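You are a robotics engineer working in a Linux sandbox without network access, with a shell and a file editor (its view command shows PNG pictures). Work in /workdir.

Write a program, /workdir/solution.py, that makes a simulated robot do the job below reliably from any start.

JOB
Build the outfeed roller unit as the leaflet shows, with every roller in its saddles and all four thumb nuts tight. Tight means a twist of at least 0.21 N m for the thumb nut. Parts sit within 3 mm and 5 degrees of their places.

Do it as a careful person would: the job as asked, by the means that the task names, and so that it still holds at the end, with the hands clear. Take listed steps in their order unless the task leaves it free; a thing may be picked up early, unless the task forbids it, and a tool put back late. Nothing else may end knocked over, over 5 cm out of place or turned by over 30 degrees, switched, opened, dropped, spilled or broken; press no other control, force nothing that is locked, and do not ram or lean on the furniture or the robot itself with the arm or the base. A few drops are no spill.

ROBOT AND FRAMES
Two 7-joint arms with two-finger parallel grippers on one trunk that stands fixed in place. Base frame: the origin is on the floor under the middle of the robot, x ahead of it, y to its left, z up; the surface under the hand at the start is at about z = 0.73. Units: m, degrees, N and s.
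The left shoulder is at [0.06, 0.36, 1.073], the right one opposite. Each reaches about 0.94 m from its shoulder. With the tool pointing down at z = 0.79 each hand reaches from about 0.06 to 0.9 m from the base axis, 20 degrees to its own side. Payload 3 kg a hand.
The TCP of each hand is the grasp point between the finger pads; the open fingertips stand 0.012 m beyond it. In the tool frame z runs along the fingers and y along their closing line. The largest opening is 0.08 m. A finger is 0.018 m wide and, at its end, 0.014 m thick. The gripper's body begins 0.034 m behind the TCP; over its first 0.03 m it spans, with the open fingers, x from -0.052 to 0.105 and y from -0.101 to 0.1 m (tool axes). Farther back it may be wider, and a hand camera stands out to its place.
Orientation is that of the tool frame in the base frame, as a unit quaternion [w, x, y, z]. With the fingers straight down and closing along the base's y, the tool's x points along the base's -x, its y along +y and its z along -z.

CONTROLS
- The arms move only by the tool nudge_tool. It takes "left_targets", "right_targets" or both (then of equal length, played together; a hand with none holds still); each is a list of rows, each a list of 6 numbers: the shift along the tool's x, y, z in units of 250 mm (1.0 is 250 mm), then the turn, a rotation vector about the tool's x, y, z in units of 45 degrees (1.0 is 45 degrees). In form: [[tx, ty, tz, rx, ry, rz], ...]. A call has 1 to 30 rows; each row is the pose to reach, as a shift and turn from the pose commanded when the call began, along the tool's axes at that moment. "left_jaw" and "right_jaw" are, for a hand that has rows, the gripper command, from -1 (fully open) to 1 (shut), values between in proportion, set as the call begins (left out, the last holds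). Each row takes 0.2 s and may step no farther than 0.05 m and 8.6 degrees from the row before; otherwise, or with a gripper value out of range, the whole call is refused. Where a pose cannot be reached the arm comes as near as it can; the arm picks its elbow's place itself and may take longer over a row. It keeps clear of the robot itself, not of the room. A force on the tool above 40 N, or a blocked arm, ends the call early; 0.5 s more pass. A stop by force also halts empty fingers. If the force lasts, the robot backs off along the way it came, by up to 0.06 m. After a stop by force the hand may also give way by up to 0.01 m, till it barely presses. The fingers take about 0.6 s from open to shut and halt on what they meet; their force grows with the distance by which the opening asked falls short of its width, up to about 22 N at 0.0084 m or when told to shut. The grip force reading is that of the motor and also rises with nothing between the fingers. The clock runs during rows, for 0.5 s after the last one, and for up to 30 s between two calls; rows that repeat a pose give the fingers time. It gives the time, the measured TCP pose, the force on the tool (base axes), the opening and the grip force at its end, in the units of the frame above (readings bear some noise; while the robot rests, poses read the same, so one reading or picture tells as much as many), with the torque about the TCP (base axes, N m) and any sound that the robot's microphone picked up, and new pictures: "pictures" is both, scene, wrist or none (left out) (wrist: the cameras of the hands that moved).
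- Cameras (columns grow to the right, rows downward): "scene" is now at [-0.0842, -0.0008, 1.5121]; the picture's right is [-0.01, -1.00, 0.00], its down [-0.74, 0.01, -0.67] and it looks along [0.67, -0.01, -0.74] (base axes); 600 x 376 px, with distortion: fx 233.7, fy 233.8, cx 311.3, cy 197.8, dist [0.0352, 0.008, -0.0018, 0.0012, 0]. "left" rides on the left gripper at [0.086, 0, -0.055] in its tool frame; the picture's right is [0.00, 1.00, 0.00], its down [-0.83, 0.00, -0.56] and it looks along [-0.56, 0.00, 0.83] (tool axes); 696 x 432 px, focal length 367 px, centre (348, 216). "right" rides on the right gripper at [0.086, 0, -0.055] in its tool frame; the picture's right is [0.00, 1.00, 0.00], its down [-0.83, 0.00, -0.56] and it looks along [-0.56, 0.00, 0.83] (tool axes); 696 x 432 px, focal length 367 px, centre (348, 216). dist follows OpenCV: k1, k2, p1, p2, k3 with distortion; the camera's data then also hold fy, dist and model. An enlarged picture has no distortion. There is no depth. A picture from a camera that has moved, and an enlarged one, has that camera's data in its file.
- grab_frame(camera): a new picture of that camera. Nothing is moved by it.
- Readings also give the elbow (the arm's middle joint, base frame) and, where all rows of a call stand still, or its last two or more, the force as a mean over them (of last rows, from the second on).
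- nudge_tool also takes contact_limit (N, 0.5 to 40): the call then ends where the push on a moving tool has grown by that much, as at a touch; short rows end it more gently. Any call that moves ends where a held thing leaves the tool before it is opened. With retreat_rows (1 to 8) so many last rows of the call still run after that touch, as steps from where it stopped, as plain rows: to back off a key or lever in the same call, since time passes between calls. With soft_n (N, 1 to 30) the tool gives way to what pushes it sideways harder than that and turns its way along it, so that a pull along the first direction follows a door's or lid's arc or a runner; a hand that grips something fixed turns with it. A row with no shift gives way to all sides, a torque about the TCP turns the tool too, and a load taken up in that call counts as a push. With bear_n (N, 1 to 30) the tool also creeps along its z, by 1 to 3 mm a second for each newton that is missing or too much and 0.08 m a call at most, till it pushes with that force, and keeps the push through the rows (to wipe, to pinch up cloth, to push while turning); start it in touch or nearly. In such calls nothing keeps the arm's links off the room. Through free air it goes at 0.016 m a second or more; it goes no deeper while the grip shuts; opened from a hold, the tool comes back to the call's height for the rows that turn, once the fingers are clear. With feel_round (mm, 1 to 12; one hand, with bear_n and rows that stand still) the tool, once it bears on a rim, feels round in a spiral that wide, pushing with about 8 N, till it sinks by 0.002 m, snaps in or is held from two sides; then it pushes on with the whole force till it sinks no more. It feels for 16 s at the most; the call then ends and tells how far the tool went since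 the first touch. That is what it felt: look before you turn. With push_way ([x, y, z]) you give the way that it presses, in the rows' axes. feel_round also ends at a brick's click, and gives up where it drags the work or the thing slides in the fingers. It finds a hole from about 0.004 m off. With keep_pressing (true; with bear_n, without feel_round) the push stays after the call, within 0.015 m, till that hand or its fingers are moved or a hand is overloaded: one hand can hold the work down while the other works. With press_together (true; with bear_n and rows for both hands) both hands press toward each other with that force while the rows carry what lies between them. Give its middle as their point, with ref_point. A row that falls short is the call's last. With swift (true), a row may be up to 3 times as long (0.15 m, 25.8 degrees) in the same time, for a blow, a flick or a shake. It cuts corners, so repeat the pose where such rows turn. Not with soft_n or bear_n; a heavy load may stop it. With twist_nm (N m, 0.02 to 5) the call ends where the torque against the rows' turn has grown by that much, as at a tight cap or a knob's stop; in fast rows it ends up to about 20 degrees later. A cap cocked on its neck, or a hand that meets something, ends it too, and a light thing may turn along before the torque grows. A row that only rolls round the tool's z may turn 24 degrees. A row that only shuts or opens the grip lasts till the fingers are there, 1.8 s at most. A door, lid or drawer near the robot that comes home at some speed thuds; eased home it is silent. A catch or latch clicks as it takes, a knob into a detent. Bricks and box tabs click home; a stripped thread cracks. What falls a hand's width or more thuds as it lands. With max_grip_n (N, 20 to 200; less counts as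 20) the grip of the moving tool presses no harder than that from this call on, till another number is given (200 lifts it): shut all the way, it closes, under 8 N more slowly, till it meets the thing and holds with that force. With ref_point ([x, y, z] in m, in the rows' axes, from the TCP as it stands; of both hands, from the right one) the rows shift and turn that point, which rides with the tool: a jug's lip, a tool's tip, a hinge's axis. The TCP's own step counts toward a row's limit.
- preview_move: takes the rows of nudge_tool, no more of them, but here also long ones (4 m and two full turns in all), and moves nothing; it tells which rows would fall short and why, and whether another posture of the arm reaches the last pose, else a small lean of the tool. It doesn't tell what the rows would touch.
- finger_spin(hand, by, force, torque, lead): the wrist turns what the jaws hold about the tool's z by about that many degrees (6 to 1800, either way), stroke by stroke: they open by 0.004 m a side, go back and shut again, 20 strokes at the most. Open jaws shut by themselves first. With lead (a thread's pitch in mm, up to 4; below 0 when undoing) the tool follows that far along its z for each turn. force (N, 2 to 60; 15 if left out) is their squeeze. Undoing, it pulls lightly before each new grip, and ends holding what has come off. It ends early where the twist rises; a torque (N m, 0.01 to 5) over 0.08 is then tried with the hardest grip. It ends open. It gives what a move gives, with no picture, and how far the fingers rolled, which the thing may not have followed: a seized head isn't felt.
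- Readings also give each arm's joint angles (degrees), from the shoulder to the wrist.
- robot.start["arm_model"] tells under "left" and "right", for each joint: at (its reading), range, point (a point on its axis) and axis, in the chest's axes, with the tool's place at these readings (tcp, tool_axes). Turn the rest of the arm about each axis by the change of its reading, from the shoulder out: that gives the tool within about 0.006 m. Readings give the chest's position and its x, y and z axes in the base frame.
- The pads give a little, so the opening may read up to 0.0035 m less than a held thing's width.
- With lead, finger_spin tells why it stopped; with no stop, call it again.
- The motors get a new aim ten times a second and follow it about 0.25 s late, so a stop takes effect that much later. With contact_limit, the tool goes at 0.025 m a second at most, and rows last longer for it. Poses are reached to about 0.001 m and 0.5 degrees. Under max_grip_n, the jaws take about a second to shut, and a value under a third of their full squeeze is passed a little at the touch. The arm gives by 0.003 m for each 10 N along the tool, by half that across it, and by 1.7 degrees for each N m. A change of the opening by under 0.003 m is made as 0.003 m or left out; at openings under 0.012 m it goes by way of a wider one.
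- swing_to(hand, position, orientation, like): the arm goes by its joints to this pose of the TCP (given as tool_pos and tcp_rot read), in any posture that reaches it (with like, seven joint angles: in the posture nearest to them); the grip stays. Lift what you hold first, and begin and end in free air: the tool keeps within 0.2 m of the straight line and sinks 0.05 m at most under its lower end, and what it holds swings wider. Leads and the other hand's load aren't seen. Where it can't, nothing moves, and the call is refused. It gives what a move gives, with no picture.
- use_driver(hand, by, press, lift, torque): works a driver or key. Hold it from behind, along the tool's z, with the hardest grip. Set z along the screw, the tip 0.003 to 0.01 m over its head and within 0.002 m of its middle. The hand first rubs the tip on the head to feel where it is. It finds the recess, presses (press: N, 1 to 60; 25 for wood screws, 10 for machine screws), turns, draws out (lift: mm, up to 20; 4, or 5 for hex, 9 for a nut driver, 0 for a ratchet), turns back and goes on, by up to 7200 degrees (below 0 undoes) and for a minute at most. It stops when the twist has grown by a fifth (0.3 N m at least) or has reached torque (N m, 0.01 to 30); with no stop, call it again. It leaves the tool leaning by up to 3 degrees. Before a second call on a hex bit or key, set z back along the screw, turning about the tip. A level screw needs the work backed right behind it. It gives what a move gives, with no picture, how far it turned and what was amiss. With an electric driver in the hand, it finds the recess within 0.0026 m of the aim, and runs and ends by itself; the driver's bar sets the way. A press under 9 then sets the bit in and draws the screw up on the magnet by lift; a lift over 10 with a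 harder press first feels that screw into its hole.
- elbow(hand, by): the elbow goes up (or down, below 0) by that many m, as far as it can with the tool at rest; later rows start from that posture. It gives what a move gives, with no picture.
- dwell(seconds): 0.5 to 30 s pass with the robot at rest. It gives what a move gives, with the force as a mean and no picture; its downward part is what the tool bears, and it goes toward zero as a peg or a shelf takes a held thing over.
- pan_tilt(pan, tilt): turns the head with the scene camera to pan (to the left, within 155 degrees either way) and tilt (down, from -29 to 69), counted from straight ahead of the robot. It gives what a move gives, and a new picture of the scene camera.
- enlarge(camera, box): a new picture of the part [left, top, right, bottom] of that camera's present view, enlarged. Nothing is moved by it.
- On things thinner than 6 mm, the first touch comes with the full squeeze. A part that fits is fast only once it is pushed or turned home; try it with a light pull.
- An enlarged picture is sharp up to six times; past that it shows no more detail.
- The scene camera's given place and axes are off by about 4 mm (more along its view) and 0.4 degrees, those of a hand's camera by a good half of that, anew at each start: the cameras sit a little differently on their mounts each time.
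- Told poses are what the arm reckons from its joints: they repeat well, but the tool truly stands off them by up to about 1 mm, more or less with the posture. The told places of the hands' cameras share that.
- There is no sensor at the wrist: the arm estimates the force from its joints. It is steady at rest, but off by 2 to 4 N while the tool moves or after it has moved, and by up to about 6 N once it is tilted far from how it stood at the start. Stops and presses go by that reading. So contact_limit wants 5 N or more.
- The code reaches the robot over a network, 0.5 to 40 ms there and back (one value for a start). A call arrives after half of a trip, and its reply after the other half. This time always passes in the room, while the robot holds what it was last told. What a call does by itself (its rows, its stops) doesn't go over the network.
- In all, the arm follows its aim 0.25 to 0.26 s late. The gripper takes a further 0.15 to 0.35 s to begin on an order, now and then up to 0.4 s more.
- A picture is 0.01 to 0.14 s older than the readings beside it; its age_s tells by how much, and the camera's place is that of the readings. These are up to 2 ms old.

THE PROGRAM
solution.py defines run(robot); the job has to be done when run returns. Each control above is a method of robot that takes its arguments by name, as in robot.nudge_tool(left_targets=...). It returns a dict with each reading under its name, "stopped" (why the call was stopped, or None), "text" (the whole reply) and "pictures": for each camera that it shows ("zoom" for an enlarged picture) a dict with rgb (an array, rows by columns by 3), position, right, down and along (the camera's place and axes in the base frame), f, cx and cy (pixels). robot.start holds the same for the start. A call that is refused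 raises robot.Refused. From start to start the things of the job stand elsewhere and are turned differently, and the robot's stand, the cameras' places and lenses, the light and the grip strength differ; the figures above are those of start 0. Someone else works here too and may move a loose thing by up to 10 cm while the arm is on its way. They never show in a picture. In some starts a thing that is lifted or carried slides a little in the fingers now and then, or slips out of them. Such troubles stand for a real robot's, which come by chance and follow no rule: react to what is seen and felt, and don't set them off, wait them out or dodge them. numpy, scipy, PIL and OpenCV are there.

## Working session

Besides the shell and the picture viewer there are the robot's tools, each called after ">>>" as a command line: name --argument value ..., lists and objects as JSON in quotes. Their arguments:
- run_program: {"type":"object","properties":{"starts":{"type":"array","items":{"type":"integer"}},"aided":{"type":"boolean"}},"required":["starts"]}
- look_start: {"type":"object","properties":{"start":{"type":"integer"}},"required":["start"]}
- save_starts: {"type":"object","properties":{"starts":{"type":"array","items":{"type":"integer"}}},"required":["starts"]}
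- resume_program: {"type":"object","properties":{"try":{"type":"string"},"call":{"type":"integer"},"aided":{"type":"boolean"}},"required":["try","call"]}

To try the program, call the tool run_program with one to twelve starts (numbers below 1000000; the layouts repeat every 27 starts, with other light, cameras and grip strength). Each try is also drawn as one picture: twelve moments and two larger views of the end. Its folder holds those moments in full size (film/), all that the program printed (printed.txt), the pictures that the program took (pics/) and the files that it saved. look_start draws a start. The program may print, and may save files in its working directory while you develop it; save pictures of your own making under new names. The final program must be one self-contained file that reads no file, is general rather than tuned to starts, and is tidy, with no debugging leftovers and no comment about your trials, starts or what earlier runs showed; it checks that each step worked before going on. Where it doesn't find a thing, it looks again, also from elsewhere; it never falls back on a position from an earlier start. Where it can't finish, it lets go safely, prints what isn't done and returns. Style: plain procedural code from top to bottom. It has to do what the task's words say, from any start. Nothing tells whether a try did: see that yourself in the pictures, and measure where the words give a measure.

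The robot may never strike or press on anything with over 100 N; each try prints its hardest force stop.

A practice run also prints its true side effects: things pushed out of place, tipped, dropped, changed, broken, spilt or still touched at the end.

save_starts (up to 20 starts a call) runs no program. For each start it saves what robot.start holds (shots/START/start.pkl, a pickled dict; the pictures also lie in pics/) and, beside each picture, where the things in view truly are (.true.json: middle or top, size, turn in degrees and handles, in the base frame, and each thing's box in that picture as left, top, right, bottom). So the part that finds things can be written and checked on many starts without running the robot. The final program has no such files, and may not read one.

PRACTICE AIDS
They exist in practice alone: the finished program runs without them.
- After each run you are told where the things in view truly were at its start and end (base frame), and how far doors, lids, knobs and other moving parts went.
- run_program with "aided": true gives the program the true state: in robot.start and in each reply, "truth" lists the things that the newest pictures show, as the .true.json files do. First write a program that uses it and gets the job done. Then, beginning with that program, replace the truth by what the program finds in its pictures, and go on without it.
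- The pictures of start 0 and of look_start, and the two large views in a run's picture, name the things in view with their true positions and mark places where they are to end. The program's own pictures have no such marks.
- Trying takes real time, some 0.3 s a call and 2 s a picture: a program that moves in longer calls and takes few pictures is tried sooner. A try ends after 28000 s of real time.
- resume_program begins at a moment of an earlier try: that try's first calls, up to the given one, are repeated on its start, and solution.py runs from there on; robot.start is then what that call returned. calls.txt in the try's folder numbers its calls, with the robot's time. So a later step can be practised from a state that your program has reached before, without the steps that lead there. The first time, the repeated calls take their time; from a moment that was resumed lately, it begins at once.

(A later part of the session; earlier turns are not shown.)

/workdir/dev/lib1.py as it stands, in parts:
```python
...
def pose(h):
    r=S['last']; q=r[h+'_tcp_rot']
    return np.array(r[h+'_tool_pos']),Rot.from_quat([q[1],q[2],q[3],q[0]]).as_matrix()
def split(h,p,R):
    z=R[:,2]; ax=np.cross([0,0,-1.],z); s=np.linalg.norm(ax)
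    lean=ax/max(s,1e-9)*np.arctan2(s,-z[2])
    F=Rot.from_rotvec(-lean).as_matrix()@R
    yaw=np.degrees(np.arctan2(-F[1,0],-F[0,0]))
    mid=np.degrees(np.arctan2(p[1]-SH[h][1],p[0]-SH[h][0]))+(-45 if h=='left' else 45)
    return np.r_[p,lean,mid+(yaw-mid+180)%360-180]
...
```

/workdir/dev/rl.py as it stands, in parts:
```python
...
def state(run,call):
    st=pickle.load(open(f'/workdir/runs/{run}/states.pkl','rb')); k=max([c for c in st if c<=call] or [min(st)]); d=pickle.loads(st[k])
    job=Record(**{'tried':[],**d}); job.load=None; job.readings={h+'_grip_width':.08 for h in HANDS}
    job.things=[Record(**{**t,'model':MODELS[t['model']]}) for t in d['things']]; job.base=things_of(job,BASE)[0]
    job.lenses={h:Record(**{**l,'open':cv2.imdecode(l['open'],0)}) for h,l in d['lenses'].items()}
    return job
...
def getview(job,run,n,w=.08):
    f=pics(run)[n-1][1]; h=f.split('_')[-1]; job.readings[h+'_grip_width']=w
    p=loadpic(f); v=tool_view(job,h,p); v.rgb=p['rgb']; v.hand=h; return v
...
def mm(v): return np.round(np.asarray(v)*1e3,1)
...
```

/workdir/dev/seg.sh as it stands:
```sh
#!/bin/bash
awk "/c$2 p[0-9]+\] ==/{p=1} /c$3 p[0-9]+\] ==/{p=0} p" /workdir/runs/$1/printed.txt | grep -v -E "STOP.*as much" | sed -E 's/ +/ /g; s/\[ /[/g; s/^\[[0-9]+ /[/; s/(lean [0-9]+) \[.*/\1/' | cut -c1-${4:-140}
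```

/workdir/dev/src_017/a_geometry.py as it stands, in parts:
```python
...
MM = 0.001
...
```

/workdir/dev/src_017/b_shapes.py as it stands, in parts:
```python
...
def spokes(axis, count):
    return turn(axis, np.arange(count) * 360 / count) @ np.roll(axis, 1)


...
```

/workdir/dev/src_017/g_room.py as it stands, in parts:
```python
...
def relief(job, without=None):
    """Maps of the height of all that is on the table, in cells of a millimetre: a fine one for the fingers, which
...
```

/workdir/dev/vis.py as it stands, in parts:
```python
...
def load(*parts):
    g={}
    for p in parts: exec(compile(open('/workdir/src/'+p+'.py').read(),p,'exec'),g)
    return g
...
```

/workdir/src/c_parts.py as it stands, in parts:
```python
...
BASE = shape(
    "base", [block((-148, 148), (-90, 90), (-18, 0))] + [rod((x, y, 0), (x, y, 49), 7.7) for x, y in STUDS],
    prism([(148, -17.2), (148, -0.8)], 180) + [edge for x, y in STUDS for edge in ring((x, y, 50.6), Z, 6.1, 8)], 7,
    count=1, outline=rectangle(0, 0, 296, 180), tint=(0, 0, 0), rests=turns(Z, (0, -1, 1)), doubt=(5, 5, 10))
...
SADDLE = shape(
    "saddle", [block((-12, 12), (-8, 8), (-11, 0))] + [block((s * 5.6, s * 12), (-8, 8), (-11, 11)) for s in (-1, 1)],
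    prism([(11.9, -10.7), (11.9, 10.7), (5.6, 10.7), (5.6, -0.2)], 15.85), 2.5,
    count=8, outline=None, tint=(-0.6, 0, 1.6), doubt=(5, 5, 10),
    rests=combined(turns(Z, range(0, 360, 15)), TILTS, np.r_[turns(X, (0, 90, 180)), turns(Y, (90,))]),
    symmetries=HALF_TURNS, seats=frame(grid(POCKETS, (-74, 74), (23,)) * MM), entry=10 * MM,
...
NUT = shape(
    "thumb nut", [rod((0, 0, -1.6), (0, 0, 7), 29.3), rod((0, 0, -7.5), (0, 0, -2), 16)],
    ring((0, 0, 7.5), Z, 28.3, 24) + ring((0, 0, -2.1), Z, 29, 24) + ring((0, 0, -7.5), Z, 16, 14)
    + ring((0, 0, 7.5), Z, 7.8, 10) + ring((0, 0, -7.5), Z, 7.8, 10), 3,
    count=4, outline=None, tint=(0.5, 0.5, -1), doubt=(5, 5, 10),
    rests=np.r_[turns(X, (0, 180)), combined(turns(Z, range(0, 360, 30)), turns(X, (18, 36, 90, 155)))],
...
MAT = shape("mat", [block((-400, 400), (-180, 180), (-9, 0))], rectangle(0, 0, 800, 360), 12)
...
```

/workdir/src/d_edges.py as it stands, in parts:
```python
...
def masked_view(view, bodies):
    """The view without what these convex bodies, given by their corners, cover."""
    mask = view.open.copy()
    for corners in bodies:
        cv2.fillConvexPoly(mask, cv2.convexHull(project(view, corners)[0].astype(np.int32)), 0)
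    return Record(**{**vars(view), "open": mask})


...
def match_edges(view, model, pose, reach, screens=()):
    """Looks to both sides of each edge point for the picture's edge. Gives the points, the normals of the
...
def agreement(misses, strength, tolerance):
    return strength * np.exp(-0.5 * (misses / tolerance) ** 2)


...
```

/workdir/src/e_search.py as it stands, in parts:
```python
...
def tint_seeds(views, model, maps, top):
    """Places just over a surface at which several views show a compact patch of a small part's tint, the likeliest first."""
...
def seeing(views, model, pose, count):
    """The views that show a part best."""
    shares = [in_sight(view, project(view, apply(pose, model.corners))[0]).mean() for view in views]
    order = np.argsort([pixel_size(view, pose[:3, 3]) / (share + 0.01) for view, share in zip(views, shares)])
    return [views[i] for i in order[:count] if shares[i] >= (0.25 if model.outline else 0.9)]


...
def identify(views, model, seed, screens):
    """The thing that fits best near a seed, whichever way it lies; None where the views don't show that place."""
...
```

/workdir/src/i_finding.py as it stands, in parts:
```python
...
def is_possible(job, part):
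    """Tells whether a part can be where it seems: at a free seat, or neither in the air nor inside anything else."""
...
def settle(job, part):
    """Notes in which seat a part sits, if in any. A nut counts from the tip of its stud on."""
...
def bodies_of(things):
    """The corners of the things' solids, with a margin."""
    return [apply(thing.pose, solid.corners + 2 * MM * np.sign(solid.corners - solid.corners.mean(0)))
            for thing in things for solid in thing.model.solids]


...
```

>>> run_program --starts '[27,31,33,36]' --aided true

```text
start 27: the program ran to its end; ended at 1960 s after 1085 calls; force stops 0; side effects: none; picture: runs/023_start27/film.png
truly, at the start (base frame, m): side rail middle [0.531, 0.06, 0.756], turned -90.0 degrees; keeper strip middle [0.66, -0.252, 0.753], turned 0.0 degrees; side rail middle [0.805, 0.06, 0.756], turned -90.0 degrees; keeper strip middle [0.66, -0.307, 0.753], turned 0.0 degrees; nylon saddle middle [0.462, -0.239, 0.741], turned 62.0 degrees; nylon saddle middle [0.502, -0.153, 0.75], turned -85.0 degrees; nylon saddle middle [0.486, 0.129, 0.75], turned 84.0 degrees; nylon saddle middle [0.693, -0.354, 0.741], turned -169.0 degrees; nylon saddle middle [0.482, -0.04, 0.75], turned 102.0 degrees; nylon saddle middle [0.854, 0.052, 0.741], turned 93.0 degrees; nylon saddle middle [0.766, -0.179, 0.75], turned 81.0 degrees; nylon saddle middle [0.599, -0.181, 0.75], turned 25.0 degrees; steel roller middle [0.535, 0.341, 0.759], turned 0.0 degrees; steel roller middle [0.605, 0.341, 0.759], turned 0.0 degrees; steel roller middle [0.675, 0.341, 0.759], turned 0.0 degrees; steel roller middle [0.83, 0.37, 0.757], turned -77.0 degrees
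truly, at the end (base frame, m): side rail middle [0.74, 0.061, 0.774], turned -90.0 degrees; keeper strip middle [0.741, 0.061, 0.795], turned 90.0 degrees; side rail middle [0.592, 0.059, 0.774], turned -90.0 degrees; keeper strip middle [0.592, 0.061, 0.795], turned 90.0 degrees; nylon saddle middle [0.592, 0.152, 0.78], turned 90.0 degrees; nylon saddle middle [0.592, 0.09, 0.78], turned 90.0 degrees; nylon saddle middle [0.592, 0.028, 0.78], turned -90.0 degrees; nylon saddle middle [0.74, -0.032, 0.78], turned 90.0 degrees; steel roller middle [0.667, 0.03, 0.785], turned -89.0 degrees; steel roller middle [0.666, 0.153, 0.785], turned 90.0 degrees; steel roller middle [0.666, -0.032, 0.785], turned 91.0 degrees; steel roller middle [0.666, 0.091, 0.785], turned 90.0 degrees; thumb nut middle [0.592, 0.188, 0.807], turned -70.0 degrees; thumb nut middle [0.74, 0.188, 0.807], turned -104.0 degrees; thumb nut middle [0.593, -0.068, 0.807], turned -121.0 degrees; thumb nut middle [0.741, -0.068, 0.807], turned -107.0 degrees

start 31: the program ran to its end; ended at 1465 s after 696 calls; force stops 0; side effects: none; picture: runs/023_start31/film.png
truly, at the start (base frame, m): side rail middle [0.409, 0.08, 0.756], turned -95.0 degrees; keeper strip middle [0.56, -0.252, 0.753], turned 0.0 degrees; side rail middle [0.704, -0.005, 0.756], turned -89.0 degrees; keeper strip middle [0.56, -0.307, 0.753], turned 0.0 degrees; nylon saddle middle [0.592, -0.198, 0.75], turned 50.0 degrees; nylon saddle middle [0.432, -0.21, 0.75], turned 116.0 degrees; nylon saddle middle [0.361, -0.11, 0.741], turned -110.0 degrees; nylon saddle middle [0.51, -0.179, 0.75], turned -20.0 degrees; nylon saddle middle [0.485, -0.131, 0.75], turned -168.0 degrees; nylon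 saddle middle [0.366, -0.183, 0.741], turned -86.0 degrees; nylon saddle middle [0.59, -0.115, 0.75], turned -43.0 degrees; nylon saddle middle [0.731, -0.272, 0.75], turned 54.0 degrees; steel roller middle [0.435, 0.341, 0.759], turned 0.0 degrees; steel roller middle [0.505, 0.341, 0.759], turned 0.0 degrees; steel roller middle [0.575, 0.341, 0.759], turned 0.0 degrees; steel roller middle [0.703, 0.386, 0.757], turned 84.0 degrees
truly, at the end (base frame, m): side rail middle [0.639, 0.057, 0.774], turned -90.0 degrees; keeper strip middle [0.491, 0.058, 0.795], turned 90.0 degrees; side rail middle [0.49, 0.058, 0.774], turned -90.0 degrees; keeper strip middle [0.639, 0.058, 0.795], turned 90.0 degrees; nylon saddle middle [0.491, 0.027, 0.78], turned -90.0 degrees; nylon saddle middle [0.49, -0.035, 0.78], turned 90.0 degrees; nylon saddle middle [0.491, 0.089, 0.78], turned -90.0 degrees; nylon saddle middle [0.491, 0.151, 0.78], turned 89.0 degrees; steel roller middle [0.565, 0.026, 0.785], turned 90.0 degrees; steel roller middle [0.565, 0.15, 0.785], turned 90.0 degrees; steel roller middle [0.564, -0.035, 0.785], turned 90.0 degrees; steel roller middle [0.565, 0.089, 0.785], turned 89.0 degrees; thumb nut middle [0.49, -0.069, 0.807], turned -89.0 degrees; thumb nut middle [0.492, 0.187, 0.807], turned -100.0 degrees; thumb nut middle [0.64, 0.185, 0.807], turned 123.0 degrees; thumb nut middle [0.638, -0.071, 0.807], turned -116.0 degrees

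start 33: the program ran to its end; ended at 1592 s after 769 calls; force stops 0; side effects: none; picture: runs/023_start33/film.png
truly, at the start (base frame, m): side rail middle [0.481, 0.11, 0.756], turned -90.0 degrees; keeper strip middle [0.61, -0.202, 0.753], turned 0.0 degrees; side rail middle [0.755, 0.11, 0.756], turned -90.0 degrees; keeper strip middle [0.61, -0.257, 0.753], turned 0.0 degrees; nylon saddle middle [0.48, -0.123, 0.75], turned -94.0 degrees; nylon saddle middle [0.434, 0.007, 0.75], turned -73.0 degrees; nylon saddle middle [0.789, -0.111, 0.75], turned 15.0 degrees; nylon saddle middle [0.652, -0.142, 0.75], turned -84.0 degrees; nylon saddle middle [0.802, 0.131, 0.745], turned -7.0 degrees; nylon saddle middle [0.419, -0.151, 0.745], turned -9.0 degrees; nylon saddle middle [0.602, -0.071, 0.75], turned 98.0 degrees; nylon saddle middle [0.555, -0.309, 0.738], turned 176.0 degrees; steel roller middle [0.485, 0.391, 0.759], turned 0.0 degrees; steel roller middle [0.555, 0.391, 0.759], turned 0.0 degrees; steel roller middle [0.625, 0.391, 0.759], turned 0.0 degrees; steel roller middle [0.774, 0.435, 0.757], turned -14.0 degrees
truly, at the end (base frame, m): side rail middle [0.688, 0.107, 0.774], turned -90.0 degrees; keeper strip middle [0.689, 0.107, 0.795], turned -90.0 degrees; side rail middle [0.541, 0.106, 0.774], turned -90.0 degrees; keeper strip middle [0.541, 0.106, 0.795], turned 91.0 degrees; nylon saddle middle [0.688, 0.138, 0.78], turned 90.0 degrees; nylon saddle middle [0.689, 0.076, 0.78], turned 90.0 degrees; nylon saddle middle [0.689, 0.014, 0.78], turned 91.0 degrees; nylon saddle middle [0.541, 0.137, 0.78], turned 91.0 degrees; nylon saddle middle [0.542, 0.013, 0.78], turned 91.0 degrees; nylon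 saddle middle [0.541, 0.075, 0.78], turned -89.0 degrees; nylon saddle middle [0.688, 0.2, 0.78], turned -90.0 degrees; steel roller middle [0.615, 0.075, 0.785], turned -89.0 degrees; steel roller middle [0.615, 0.199, 0.785], turned 90.0 degrees; steel roller middle [0.616, 0.014, 0.785], turned 91.0 degrees; steel roller middle [0.615, 0.138, 0.785], turned -90.0 degrees; thumb nut middle [0.689, -0.021, 0.807], turned -46.0 degrees

start 36: the program ran to its end; ended at 2357 s after 1108 calls; force stops 0; side effects: none; picture: runs/023_start36/film.png
truly, at the start (base frame, m): side rail middle [0.409, -0.128, 0.756], turned 86.0 degrees; keeper strip middle [0.56, -0.352, 0.753], turned 0.0 degrees; side rail middle [0.705, -0.04, 0.756], turned -90.0 degrees; keeper strip middle [0.56, -0.407, 0.753], turned 0.0 degrees; nylon saddle middle [0.397, -0.306, 0.75], turned -27.0 degrees; nylon saddle middle [0.369, -0.366, 0.745], turned 171.0 degrees; nylon saddle middle [0.753, -0.215, 0.745], turned -4.0 degrees; nylon saddle middle [0.543, -0.453, 0.745], turned -47.0 degrees; nylon saddle middle [0.759, -0.072, 0.738], turned 89.0 degrees; nylon saddle middle [0.437, -0.295, 0.75], turned -174.0 degrees; nylon saddle middle [0.613, -0.457, 0.738], turned -137.0 degrees; nylon saddle middle [0.466, -0.229, 0.75], turned 149.0 degrees; steel roller middle [0.435, 0.241, 0.759], turned 0.0 degrees; steel roller middle [0.505, 0.241, 0.759], turned 0.0 degrees; steel roller middle [0.575, 0.241, 0.759], turned 0.0 degrees; steel roller middle [0.645, 0.241, 0.759], turned 0.0 degrees
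truly, at the end (base frame, m): side rail middle [0.639, -0.042, 0.774], turned 90.0 degrees; keeper strip middle [0.638, -0.042, 0.795], turned 90.0 degrees; side rail middle [0.49, -0.043, 0.774], turned -90.0 degrees; keeper strip middle [0.49, -0.042, 0.795], turned 90.0 degrees; nylon saddle middle [0.49, -0.074, 0.78], turned 90.0 degrees; nylon saddle middle [0.64, 0.051, 0.78], turned 90.0 degrees; nylon saddle middle [0.639, -0.073, 0.78], turned 90.0 degrees; nylon saddle middle [0.639, -0.135, 0.78], turned 90.0 degrees; nylon saddle middle [0.49, -0.012, 0.78], turned 89.0 degrees; nylon saddle middle [0.64, -0.012, 0.78], turned -90.0 degrees; nylon saddle middle [0.491, 0.05, 0.78], turned 89.0 degrees; nylon saddle middle [0.49, -0.136, 0.78], turned 90.0 degrees; steel roller middle [0.567, 0.051, 0.785], turned -90.0 degrees; steel roller middle [0.564, -0.012, 0.785], turned 90.0 degrees; steel roller middle [0.564, -0.135, 0.785], turned 90.0 degrees; steel roller middle [0.565, -0.074, 0.785], turned -90.0 degrees
```

```bash
cd /workdir; python3 dev/brief.py 023_start27 023_start31 023_start33 023_start36 | cut -c1-220
```

```text
## 023_start27 (13 plain) 
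survey True [sid [79 77] sad [78 79 78 75 77 68 72 75] rol [70 70 68 68] kee [79 80] thu [74 75 74 72] bas [79] mat [83] rol [76] sti [90] lea [73]]
c88 rai (806,60,756) l c5.5 w26+17 l15 sway S1
c144 sad (855,53,742) l c7.6 w24+25 l30 REF S3
c172 sad (487,130,750) l c2.3 w24+25 l0 e(0,0,9) felt(0,0,-8) S5
c329 sad (694,-354,741) r c8.9 w24+25 l0 noseat noins:p139 down
c350 sad#1 (598,-183,749) l c4.3 w16+25 l0 S6
c456 rol (830,370,757) l c1.8 w36+25 l8 STOP[nudge_tool stopped in row 4 (left hand): the held thing left the ] SOUND ['heard: thud'] noins:p176 down +rol searched
c517 str (661,-251,753) r c2.0 w22+25 l0 e(1,0,6) e(-1,-1,-7) go_round S0
c550 str (661,-306,753) r c2.0 w22+25 l0 sway S1
c581 nut (462,10,737) r c2.3 w29+25 l0 STOP[swing_to stopped (right hand): the held thing left the tool; the ] SOUND ['heard: thud'] noins:p213 down +nut searched
c709 nut (858,-123,738) r c11.6 w29+25 l23 noseat noins:p246 STOP[swing_to stopped (right hand): the held thing left the tool; the ] SOUND ['heard: thud'] down +nut searched
c747 nut (568,-314,741) u0.7 NOGRIP
c747 nut#1 (568,-314,741) u0.7 NOGRIP
c747 nut#2 (568,-314,741) u0.7 NOGRIP
c747 nut (627,-348,741) u0.8 r c5.2 w29+25 l39 noseat noins:p257 down
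c776 nut#1 (581,-182,746) r c2.3 w29+25 l0 sp1130 S0 sp990 S0 sp126 S0
c821 nut#3 (568,-314,741) u0.7 NOGRIP
c821 nut#4 (568,-314,741) u0.7 NOGRIP
c821 nut#5 (568,-314,741) u0.7 NOGRIP +nut searched
c903 nut (676,-191,747) u-1.0 LOST:p325 notake:p325 searched +nut searched
c1003 nut (676,-190,745) u-1.0 +nut LOST:p377 notake:p377 searched
c1010 nut (676,-191,740) r c35.5 w29+25 l45 noseat noins:p380 +nut LOST:p382 down searched
The roller unit is built and its thumb nuts are tight.
END real 1465
## 023_start31 (17 plain) 
survey True [sid [77 64] sad [76 68 72 70 73 71 74 73] rol [64 62 63 60] kee [76 77] thu [68 70 75 71] bas [76] mat [78] rol [74] sti [88] lea [70]]
c82 rai (703,-5,754) l c1.6 w26+25 l0 e(0,0,8) go_round S1
c138 sad (589,-115,750) l c8.8 w24+25 l20 e(0,0,10) felt(0,3,-8) S5
c485 str (559,-307,752) r c1.9 w22+25 l0 sway S0
The roller unit is built and its thumb nuts are tight.
END real 1146
## 023_start33 (13 plain) 
survey True [sid [80 62] sad [77 78 75 78 73 74 75 61] rol [65 66 64 51] kee [79 78] thu [74 74 78 78] bas [80] mat [80] rol [73] sti [90] lea [62]]
c168 sad (803,129,745) u0.9 l c9.4 w16+25 l15 S7
c220 sad (652,-141,750) r c2.3 w24+25 l0 e(-1,0,9) felt(-1,-4,0) S5
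c307 sad (419,-151,743) u0.8 l c5.5 w16+25 l14 S1
c335 sad (555,-309,737) u0.0 r c14.9 w24+25 l30 noseat noins:p138 down
c358 sad#1 (600,-139,748) l c4.2 w16+25 l0 S6
c548 nut (653,-82,746) r c9.7 w29+25 l7 noseat noins:p201 down
c571 nut#1 (636,-119,744) r c2.3 w29+25 l0 sp1110 S0 sp990 S0 sp63 S0
c616 nut (422,-89,740) u0.7 l c6.0 w29+25 l43 sp1050 S3 sp1140 S3 sp640 S3
c708 nut (669,-301,738) r c9.6 w29+25 l11 noseat noins:p242 down
c729 nut#1 (584,-183,745) l c2.3 w29+25 l0 sp1140 S2 sp1077 S2
The roller unit is built and its thumb nuts are tight.
END real 1227
## 023_start36 (13 plain) 
survey True [sid [76 60] sad [70 71 66 68 71 62 72 68] rol [61 61 59 58] kee [74 73] thu [73 70 71 73] bas [73] mat [81] rol [77] sti [90] lea [66]]
c135 sad (758,-71,739) u0.0 r c26.9 w24+25 l0 noseat noins:p78 down
c158 sad#1 (572,-49,764) u0.0 l c15.7 w24+25 l30 noseat noins:p83 down
c181 sad#2 (560,-52,768) l c2.3 w24+25 l0 S5
c207 sad (465,-228,751) notake:p95
c213 sad#1 (466,-230,748) +sad? LOST:p97 notake:p97 searched
c221 sad (752,-214,745) u0.9 r c5.2 w16+25 l5 S2
c247 sad (363,-224,744) u0.0 +sad? LOST:p107 notake:p107 searched
c253 sad (381,-227,746) u-0.1 REF REF REF REF +sad? LOST:p109 notake:p109 searched
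c309 sad (368,-366,746) u0.8 r c12.1 w16+25 l11 noseat noins:p128 down
c330 sad#1 (567,-97,768) r c4.2 w16+25 l0 S6
c356 sad (348,286,751) u-0.5 +sad? LOST:p140 notake:p140 searched
c364 sad (543,-451,746) u0.9 r c5.2 w16+25 l24 S0
c392 sad (612,-456,739) u0.0 r c18.7 w24+17 l30 noseat noins:p151 down
c413 sad#1 (434,-274,749) r c4.2 w16+25 l0 S7
c439 sad (390,345,751) u0.0 +sad? LOST:p163 notake:p163 searched
c447 sad (419,373,753) u-0.2 +sad? LOST:p165 notake:p165 searched
c453 sad (409,270,767) u0.1 +sad? LOST:p167 notake:p167 searched
c459 sad (673,257,751) u-0.3 +sad? LOST:p169 notake:p169 searched
c465 sad (679,298,751) u-0.9 LOST:p171 notake:p171 +sad? searched
c493 sad (607,123,758) u0.0 +sad? LOST:p179 notake:p179 searched
c499 sad (602,179,784) u0.0 notake:p181
c505 sad#1 (585,177,781) u-0.9 +sad? LOST:p183 notake:p183 searched
c511 sad (582,119,764) u0.0 +sad? LOST:p185 notake:p185 searched
c517 sad (632,96,816) u-0.0 +sad? LOST:p187 notake:p187 searched
c523 sad (564,166,760) u-0.8 notake:p189
c529 sad#1 (569,174,762) u-0.0 +sad? LOST:p191 notake:p191 searched
c537 sad (607,197,760) u0.0 +sad? LOST:p193 notake:p193 searched
c545 sad (554,169,766) u0.4 +sad? LOST:p195 notake:p195 searched
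c549 sad (605,116,768) u-0.8 +sad LOST:p197 notake:p197 searched
c557 sad (647,63,801) u-0.8 +sad LOST:p199 notake:p199 searched
c563 sad (645,42,796) u0.8 +sad? LOST:p201 notake:p201 searched
c569 sad (637,71,803) u-0.5 +sad? LOST:p203 notake:p203 searched
c577 sad (729,177,742) u-0.9 +sad? LOST:p205 notake:p205 searched
c583 sad (720,89,758) u-0.9 +sad? LOST:p207 notake:p207 searched
c589 sad (739,25,741) u-0.0 +sad? LOST:p209 notake:p209 searched
c595 sad (727,-21,742) u-0.1 +sad? LOST:p211 notake:p211 searched
c601 sad (665,23,755) u-0.8 +sad LOST:p213 notake:p213 searched
c607 sad (633,-3,789) u-0.0 +sad LOST:p215 notake:p215 searched
c613 sad (658,56,757) u-0.1 NOGRIP
c613 sad#1 (658,56,757) u-0.1 NOGRIP
c613 sad#2 (658,56,757) u-0.1 NOGRIP
c613 sad#3 (658,56,757) u-0.1 NOGRIP
c613 sad#4 (658,56,757) u-0.1 NOGRIP
c613 sad#5 (658,56,757) u-0.1 NOGRIP +sad searched
c878 nut (620,-219,747) r c11.0 w29+25 l8 noseat noins:p324 down
c946 nut (631,-291,746) r c2.3 w29+25 l0 noseat noins:p341 down
c968 nut#1 (614,-278,746) r c2.3 w29+25 l0 sp1090 S0 sp1010 S0 sp259 S0
c1013 nut#1 (532,221,745) r c2.3 w29+25 l0 sp1120 S1 sp1020 S1 sp63 S1
The roller unit is built and its thumb nuts are tight.
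END real 1851
```

```bash
cd /workdir && grep -h " added" runs/01[4-7]*/printed.txt runs/023*/printed.txt | sed -E 's/.*added ([a-z ]+) \[.*\] (0\.[0-9]+) (terr -|terr|).*/\1 \2 \3/' | awk '{k=$1 ($NF=="-"?" phantom":" true"); for(i=1;i<=NF;i++) if($i~/^0\./) v[k]=v[k] " " substr($i,3)} END{for(k in v) print k ":" v[k]}' | while read l; do echo "${l%%:*}: $(echo ${l#*:} | tr ' ' '\n' | sort | tr '\n' ' ')"; done; dev/seg.sh 023_start27 709 776 | cut -c1-130;  dev/seg.sh 023_start27 903 9999 | cut -c1-130 | head -44
```

```text
saddle true: 50 51 51 56 61 61 62 63 63 64 65 66 67 67 67 68 70 70 71 72 72 72 73 74 75 79 80 84 
saddle phantom: 45 47 47 48 48 48 48 50 50 50 51 52 52 52 52 53 53 54 55 56 57 57 57 58 58 59 60 62 65 66 70 75 
thumb true: 46 47 49 52 52 58 61 66 67 67 68 69 69 69 70 70 70 70 70 71 71 72 72 73 73 73 74 75 75 75 75 75 75 75 76 77 77 78 83 85 
keeper true: 69 72 73 73 74 76 80 
roller true: 67 68 
side true: 58 67 69 77 
[c709 p243] == thumb nut try 0 at [858 -123 738] up [-0. 0. 1.] real 900
[c715 p245] found True seat None sup 0.68 moved [-0.6 -0.4 -1.4] 
[c715 p245] grip right c11.6 w29+25 lean 23 held [0. -0. 10.]
[c717 p245] move right True err [0.6 -0.2 -0.6] [-0.1 0. 0.1] goal [853 -123 746] lean 23
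[c719 p245] take True
[c720 p246] load True w27.8 sup 0.83 d [-0.1 -0. -0.1] [0. 0.2 -0. ]
[c720 p246] noseat [0.2 -0. 9. ] [0. -157.3 -0. ]
[c720 p246] insert False
[c722 p246] STOP swing_to stopped (right hand): the held thing left the tool; the commanded pose is now the measured one
[c722 p246] SOUND ['heard: thud']
[c722 p246] set_down None
[c747 p252] added thumb nut [568 -314 741] 0.49 
[c747 p252] search_near None
[c747 p252] == thumb nut try 0 at [568 -314 741] up [-0. 0.7 0.7] real 941
[c747 p252] grip None
[c747 p252] == thumb nut try 1 at [568 -314 741] up [-0. 0.7 0.7] real 942
[c747 p252] grip None
[c747 p252] == thumb nut try 2 at [568 -314 741] up [-0. 0.7 0.7] real 944
[c747 p252] grip None
[c747 p252] == thumb nut try 0 at [627 -348 741] up [0. 0.6 0.8] real 946
[c755 p254] found True seat None sup 0.75 moved [-1.8 -1.7 0.3] 
[c755 p254] grip right c5.2 w29+25 lean 39 held [0. -0. 10.]
[c757 p254] move right True err [-0.3 -0.1 -0.2] [0.3 -0. -0.2] goal [625 -356 749] lean 39
[c759 p254] take True
[c760 p255] load True w28.3 sup 0.55 d [-0.1 0. -0.1] [0. -0.1 0. ]
[c764 p256] load True w28.3 sup 0.71 d [-2.5 -0. 1.7] [-0. -1.9 -0. ]
[c764 p256] unit True [0.2 -0.3 0.2] [-0.0, 0.0, 0.01]
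[c766 p257] load True w28.3 sup 0.68 d [-0. -0. 0.] [0. 0. 0.]
[c766 p257] noseat [-2.2 -0. 11.5] [0. 178. 0.1]
[c766 p257] insert False
[c770 p257] move right False err [0.1 -0. -0. ] [0.1 0.1 0.1] goal [580 -182 757] lean 3
[c776 p259] found True seat None sup 0.76 moved [-0. -1.4 1. ] 
[c776 p259] set_down None
[c903 p323] == thumb nut try 0 at [676 -191 747] up [-0. 0. -1.] real 1184
[c908 p325] found False seat None sup 0.67 moved [-1.5 -0.1 -9.4] 
[c908 p325] take False (look)
[c934 p331] search_near None
[c1003 p375] added thumb nut [676 -190 745] 0.67 
[c1003 p375] search None
[c1003 p375] == thumb nut try 0 at [676 -190 745] up [0. 0. -1.] real 1268
[c1010 p377] added thumb nut [676 -191 740] 0.73 
[c1010 p377] found False seat None sup 0.68 moved [0.3 -1. -3.7] 
[c1010 p377] take False (look)
[c1010 p377] search_near None
[c1010 p377] == thumb nut try 0 at [676 -191 740] up [-0.1 0.1 1. ] real 1277
[c1016 p379] found True seat None sup 0.72 moved [0. 0.4 6.5] 
[c1016 p379] grip right c35.5 w29+25 lean 45 held [-4. -0. 5.5]
[c1020 p379] move right True err [0.3 0.1 0.6] [0.1 -0.2 -0. ] goal [675 -190 753] lean 45
[c1022 p379] take True
[c1023 p380] load True w28.6 sup 0.58 d [-0.1 -0. -0.2] [0. 0.2 0. ]
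[c1023 p380] noseat [-4.5 -0. 5.7] [0. -44.8 -0. ]
[c1023 p380] insert False
[c1027 p380] move right False err [1.4 0. 0.7] [0. 0. -0.1] goal [526 -209 757] lean 26
[c1033 p382] added thumb nut [545 -213 746] 0.69 
[c1033 p382] found False seat None sup 0.11 moved [0. 0. 0.] 
[c1033 p382] set_down None
[c1033 p382] search_near None
[c1033 p382] == thumb nut try 0 at [545 -213 746] up [0. 0. 1.] real 1300
[c1041 p384] found True seat None sup 0.80 moved [0.2 -0.5 -1.2] 
[c1041 p384] grip left c2.3 w29+25 lean 0 held [0. -0. 10.]
[c1045 p384] move left True err [-0.2 0. -0.6] [-0.1 0.1 0.1] goal [545 -214 754] lean 0
[c1047 p384] take True
[c1048 p385] load True w28.2 sup 0.56 d [-0.4 0. -0.6] [0. -0.1 -0. ]
[c1052 p386] load True w28.2 sup 0.65 d [-0. -0. 0.1] [-0. 0.7 0. ]
[c1052 p386] unit True [-0.6 0.6 -0.4] [-0.01, -0.0, 0.05]
[c1054 p387] load True w28.2 sup 0.62 d [0. 0. 0.] [-0. -0. -0.]
[c1054 p387] unit True [-0.2 -0.1 -0.3] [0.0, -0.0, -0.1]
[c1056 p387] move left False err [-0.8 0.3 0.9] [0.1 0.2 0.2] goal [741 188 822] lean 1
[c1056 p387] pushed [0.9 0.2 0.2]
[c1057 p388] load True w28.2 sup 0.62 d [0.3 -0. -0.5] [0. -0.7 0. ]
[c1057 p388] insert True
[c1058 p388] spin 1030.0 7
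[c1064 p390] unit True [-0.5 0.3 -0.3] [0.01, -0.0, 0.35]
[c1064 p390] found True seat 2 sup 0.74 moved [0.4 -0.1 0.1] 
[c1067 p390] move left True err [-0. -0.2 -0.2] [0. 0.2 0.1] goal [740 188 820] lean 0
[c1068 p390] spin 1130.0 7
[c1073 p392] unit True [-0. -0. -0.2] [0.0, 0.0, 0.05]
```

```bash
cd /workdir && ./py dev/why.py 023_start27 325 377 379 382 | cut -c1-200; python3 - <<'E'
import cv2, numpy as np, glob
a=cv2.imread('/workdir/v/a.png'); fs=sorted(glob.glob('/workdir/runs/023_start27/pics/*.png'),key=lambda f:int(f.split('/')[-1].split('_')[0]))
ims=[cv2.resize(cv2.imread(fs[n-1]),(418,259)) for n in (248,250,252,253)]
cv2.imwrite('/workdir/v/a.png',np.vstack([a,np.hstack(ims)]))
E
```

```text
325 False [ 676.9 -191.   747. ] [ 675.4 -191.1  737.6] [0. 0. 1.] sup 0.67 [0.57, 0.51] possible False floor 730.5 []
377 False [ 676.8 -190.5  745.7] [ 677.1 -191.5  742.1] [-0.  0. -1.] sup 0.68 [0.57, 0.63] possible False floor 730.5 []
379 True [ 676.2 -191.6  740.1] [ 676.2 -191.2  746.6] [-0. -0. -1.] sup 0.72 [0.64, 0.67] possible True floor 730.5 []
382 False [ 522.4 -206.3  755. ] [ 522.4 -206.3  755. ] [-0.94 -0.   -0.34] sup 0.11 [0.06, 0.07] possible True floor 730.5 []
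```

View /workdir/v/a.png

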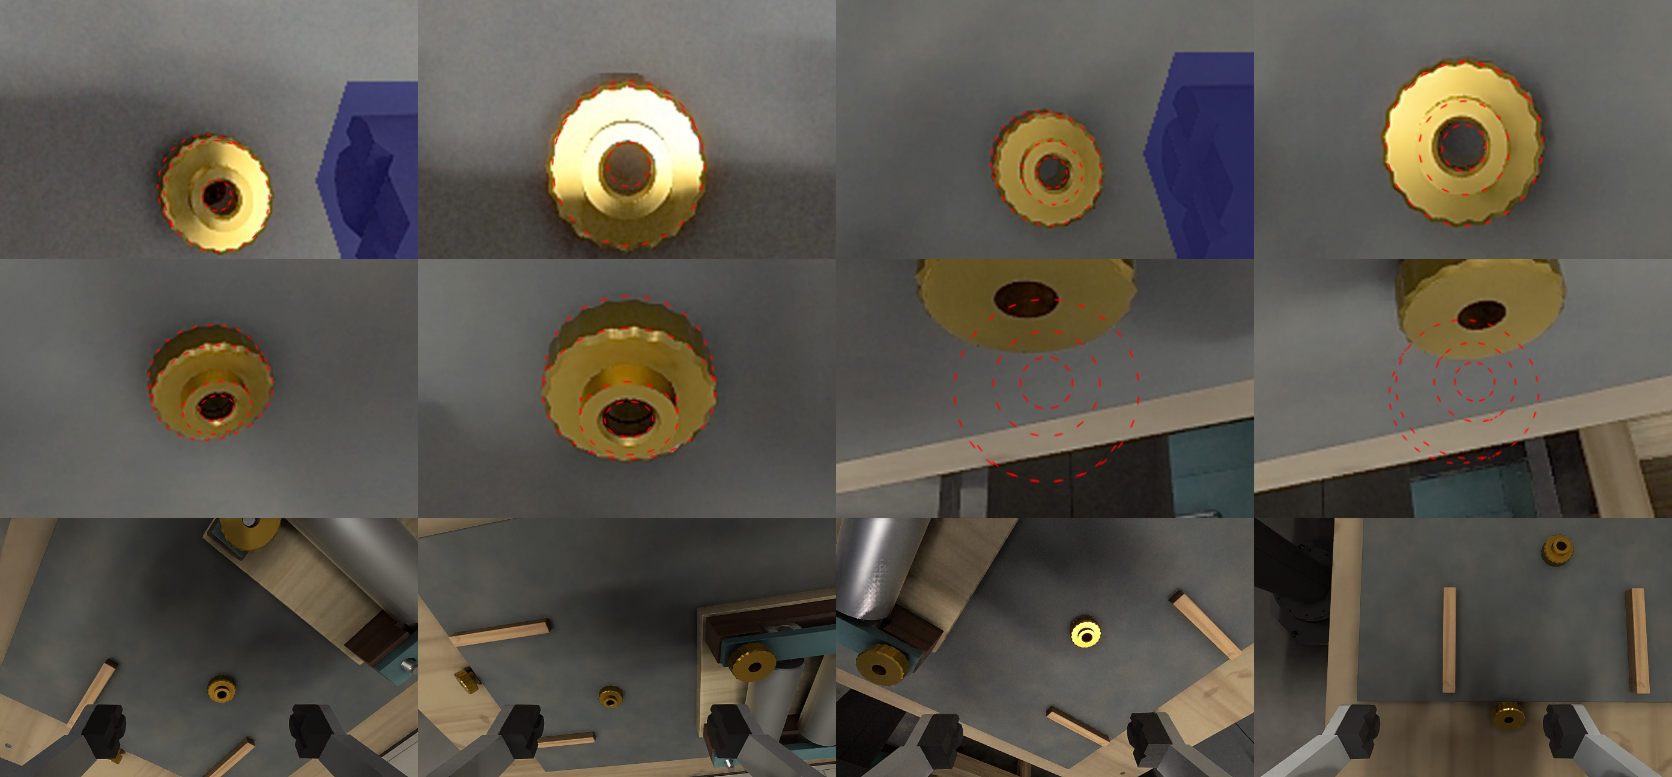

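```bash
cd /workdir && cat > dev/respot.py <<'E'
from rl import *
import time
def respot(run,call,ns,model,drop,verbose=True):
    job=state(run,call); job.things=[t for t in job.things if not (t.model is model and np.linalg.norm(t.pose[:3,3]*1e3-drop)<5)]
    V=[getview(job,run,n) for n in ns]
    known = bodies_of(thing for thing in job.things if thing.seat is None and thing.model not in (BASE, MAT))
    rest=[masked_view(v,known) for v in V]
    for i,seed in enumerate(tint_seeds(rest,model,relief(job),.08)[:14]):
        f=identify(V,model,seed,job.things)
        if f and f.support>.44:
            S=seeing(V,model,f.pose,4); settle(job,f)
            def spy(view,p,scr):
                _,n,m,s,L=match_edges(view,p.model,p.pose,.9*MM,scr); W=L[:,None] if p.model.outline else (n@view.pose[:3,:3]@spokes(Z,12).T)**4
                return round(float(np.min(agreement(m,s,.6*MM)@W/(W.sum(0)+2))),2)
            print(i,mm(seed[:3,3]).astype(int),mm(f.pose[:3,3]).astype(int),'up %.1f sup %.2f'%(f.pose[2,2],f.support),[spy(v,f,job.things) for v in S],is_possible(job,f))
if __name__=='__main__':
    respot('023_start27',747,range(247,253),NUT,(568,-314,741)); print()
    for c,n,d in((221,97,None),):
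        pass
    import re
    L=open('/workdir/runs/023_start36/printed.txt').read()
    for m in list(re.finditer(r'\[\d+ c(\d+) p(\d+)\] +added saddle \[ *(-?\d+) +(-?\d+) +(\d+)\] ([\d.]+)',L))[:12]:
        c,p=int(m[1]),int(m[2]); print('--',m[0][:70])
        st=pickle.load(open('/workdir/runs/023_start36/states.pkl','rb')); k=min(x for x in st if x>=c)
        respot('023_start36',k,(p-1,p),SADDLE,tuple(map(int,m.groups()[2:5])))
E
./py dev/respot.py | cut -c1-150
```

```text
0 [ 677 -190  744] [ 676 -190  742] up 1.0 sup 0.68 [0.5, 0.63, 0.56, 0.58] False
1 [610 -60 792] [597 -62 800] up 0.8 sup 0.58 [0.38, 0.31, 0.28] False
2 [607 -47 786] [600 -50 786] up 0.7 sup 0.62 [0.17, 0.0, 0.04] False
3 [582 -55 804] [594 -68 806] up 1.0 sup 0.72 [0.55, 0.55, 0.6] False
5 [577 -70 810] [594 -68 806] up 1.0 sup 0.72 [0.55, 0.55, 0.6] False
7 [732 -87 762] [742 -73 759] up 0.9 sup 0.55 [0.34, 0.33] False
9 [592 -87 768] [593 -76 754] up 0.8 sup 0.51 [0.29, 0.33, 0.29, 0.33] False
13 [577 -25 768] [587 -25 759] up 0.7 sup 0.61 [0.07, 0.03, 0.0] False

-- [279 c221 p97]  added saddle [ 363 -224  744] 0.57
10 [ 370 -240  750] [ 354 -205  729] up -0.8 sup 0.56 [0.11, 0.13] False
-- [329 c253 p107]  added saddle [ 381 -227  746] 0.57
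0 [ 350 -285  750] [ 367 -300  738] up -0.9 sup 0.58 [0.12, 0.15] False
1 [ 352 -325  738] [ 351 -341  736] up -0.8 sup 0.61 [0.19, 0.19] False
-- [343 c258 p109]  added saddle [348 286 751] 0.52
0 [592 110 774] [587 121 787] up -0.7 sup 0.58 [0.14, 0.11] False
5 [805 660 750] [791 651 747] up -0.5 sup 0.51 [0.24, 0.21] True
6 [822 667 738] [811 660 734] up -0.5 sup 0.45 [0.2, 0.23] False
-- [497 c364 p140]  added saddle [390 345 751] 0.52
0 [320 435 738] [319 440 746] up 0.0 sup 0.45 [0.21, 0.15] True
2 [392 335 750] [388 343 745] up -0.4 sup 0.45 [0.19, 0.09] True
5 [552 345 744] [565 354 731] up 0.0 sup 0.50 [0.13, 0.16] False
6 [495 345 744] [499 352 731] up -0.1 sup 0.47 [0.12, 0.17] False
-- [618 c447 p163]  added saddle [419 373 753] 0.56
1 [490 347 750] [493 334 767] up -0.8 sup 0.50 [0.23, 0.25] True
13 [360 370 738] [347 358 715] up -0.0 sup 0.46 [0.2, 0.13] False
-- [636 c453 p165]  added saddle [409 270 767] 0.65
0 [397 342 744] [395 346 724] up 0.9 sup 0.75 [0.18, 0.33] False
-- [654 c459 p167]  added saddle [673 257 751] 0.75
2 [545 345 744] [549 354 726] up 0.0 sup 0.74 [0.01, 0.02] False
7 [482 342 756] [484 351 735] up -0.0 sup 0.47 [0.16, 0.17] False
9 [407 342 744] [403 346 749] up -0.1 sup 0.48 [0.17, 0.22] True
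11 [507 330 786] [512 323 802] up 0.0 sup 0.55 [0.17, 0.2] False
-- [671 c465 p169]  added saddle [679 298 751] 0.62
2 [605 325 780] [604 306 776] up -0.8 sup 0.53 [0.18, 0.18] True
-- [723 c493 p177]  added saddle [607 123 758] 0.48
1 [657 347 762] [671 353 734] up -0.8 sup 0.48 [0.22, 0.21] False
-- [759 c499 p179]  added saddle [602 179 784] 0.55
0 [607 165 774] [608 177 782] up -0.0 sup 0.63 [0.18, 0.2] False
1 [540 155 762] [545 158 769] up -0.8 sup 0.55 [0.15, 0.17] True
4 [530  95 768] [527 107 777] up -0.0 sup 0.46 [0.2] True
6 [532 110 780] [531 118 788] up -0.9 sup 0.52 [0.17] False
11 [575 150 762] [566 149 764] up -0.0 sup 0.51 [0.22, 0.16] True
12 [592 182 798] [600 187 797] up -0.0 sup 0.57 [0.15, 0.2] False
13 [577 135 744] [588 149 764] up -0.1 sup 0.47 [0.16, 0.25] True
-- [796 c511 p183]  added saddle [582 119 764] 0.48
5 [517  97 762] [522 100 746] up -0.0 sup 0.48 [0.26, 0.21] False
-- [817 c517 p185]  added saddle [632  96 816] 0.66
0 [592  95 762] [594  97 747] up 0.1 sup 0.45 [0.28, 0.09] False
2 [577  85 768] [564  76 772] up -0.1 sup 0.45 [0.08, 0.13] True
3 [635  92 810] [632  94 816] up -0.0 sup 0.66 [0.42] True
4 [625  92 804] [617  94 810] up -0.0 sup 0.66 [0.49] True
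6 [627 112 786] [622 114 776] up -1.0 sup 0.54 [0.26, 0.16] True
7 [625  47 768] [632  42 770] up 0.1 sup 0.70 [0.29] False
12 [585  -2 762] [578   1 777] up -0.4 sup 0.47 [0.16, 0.11] False
```

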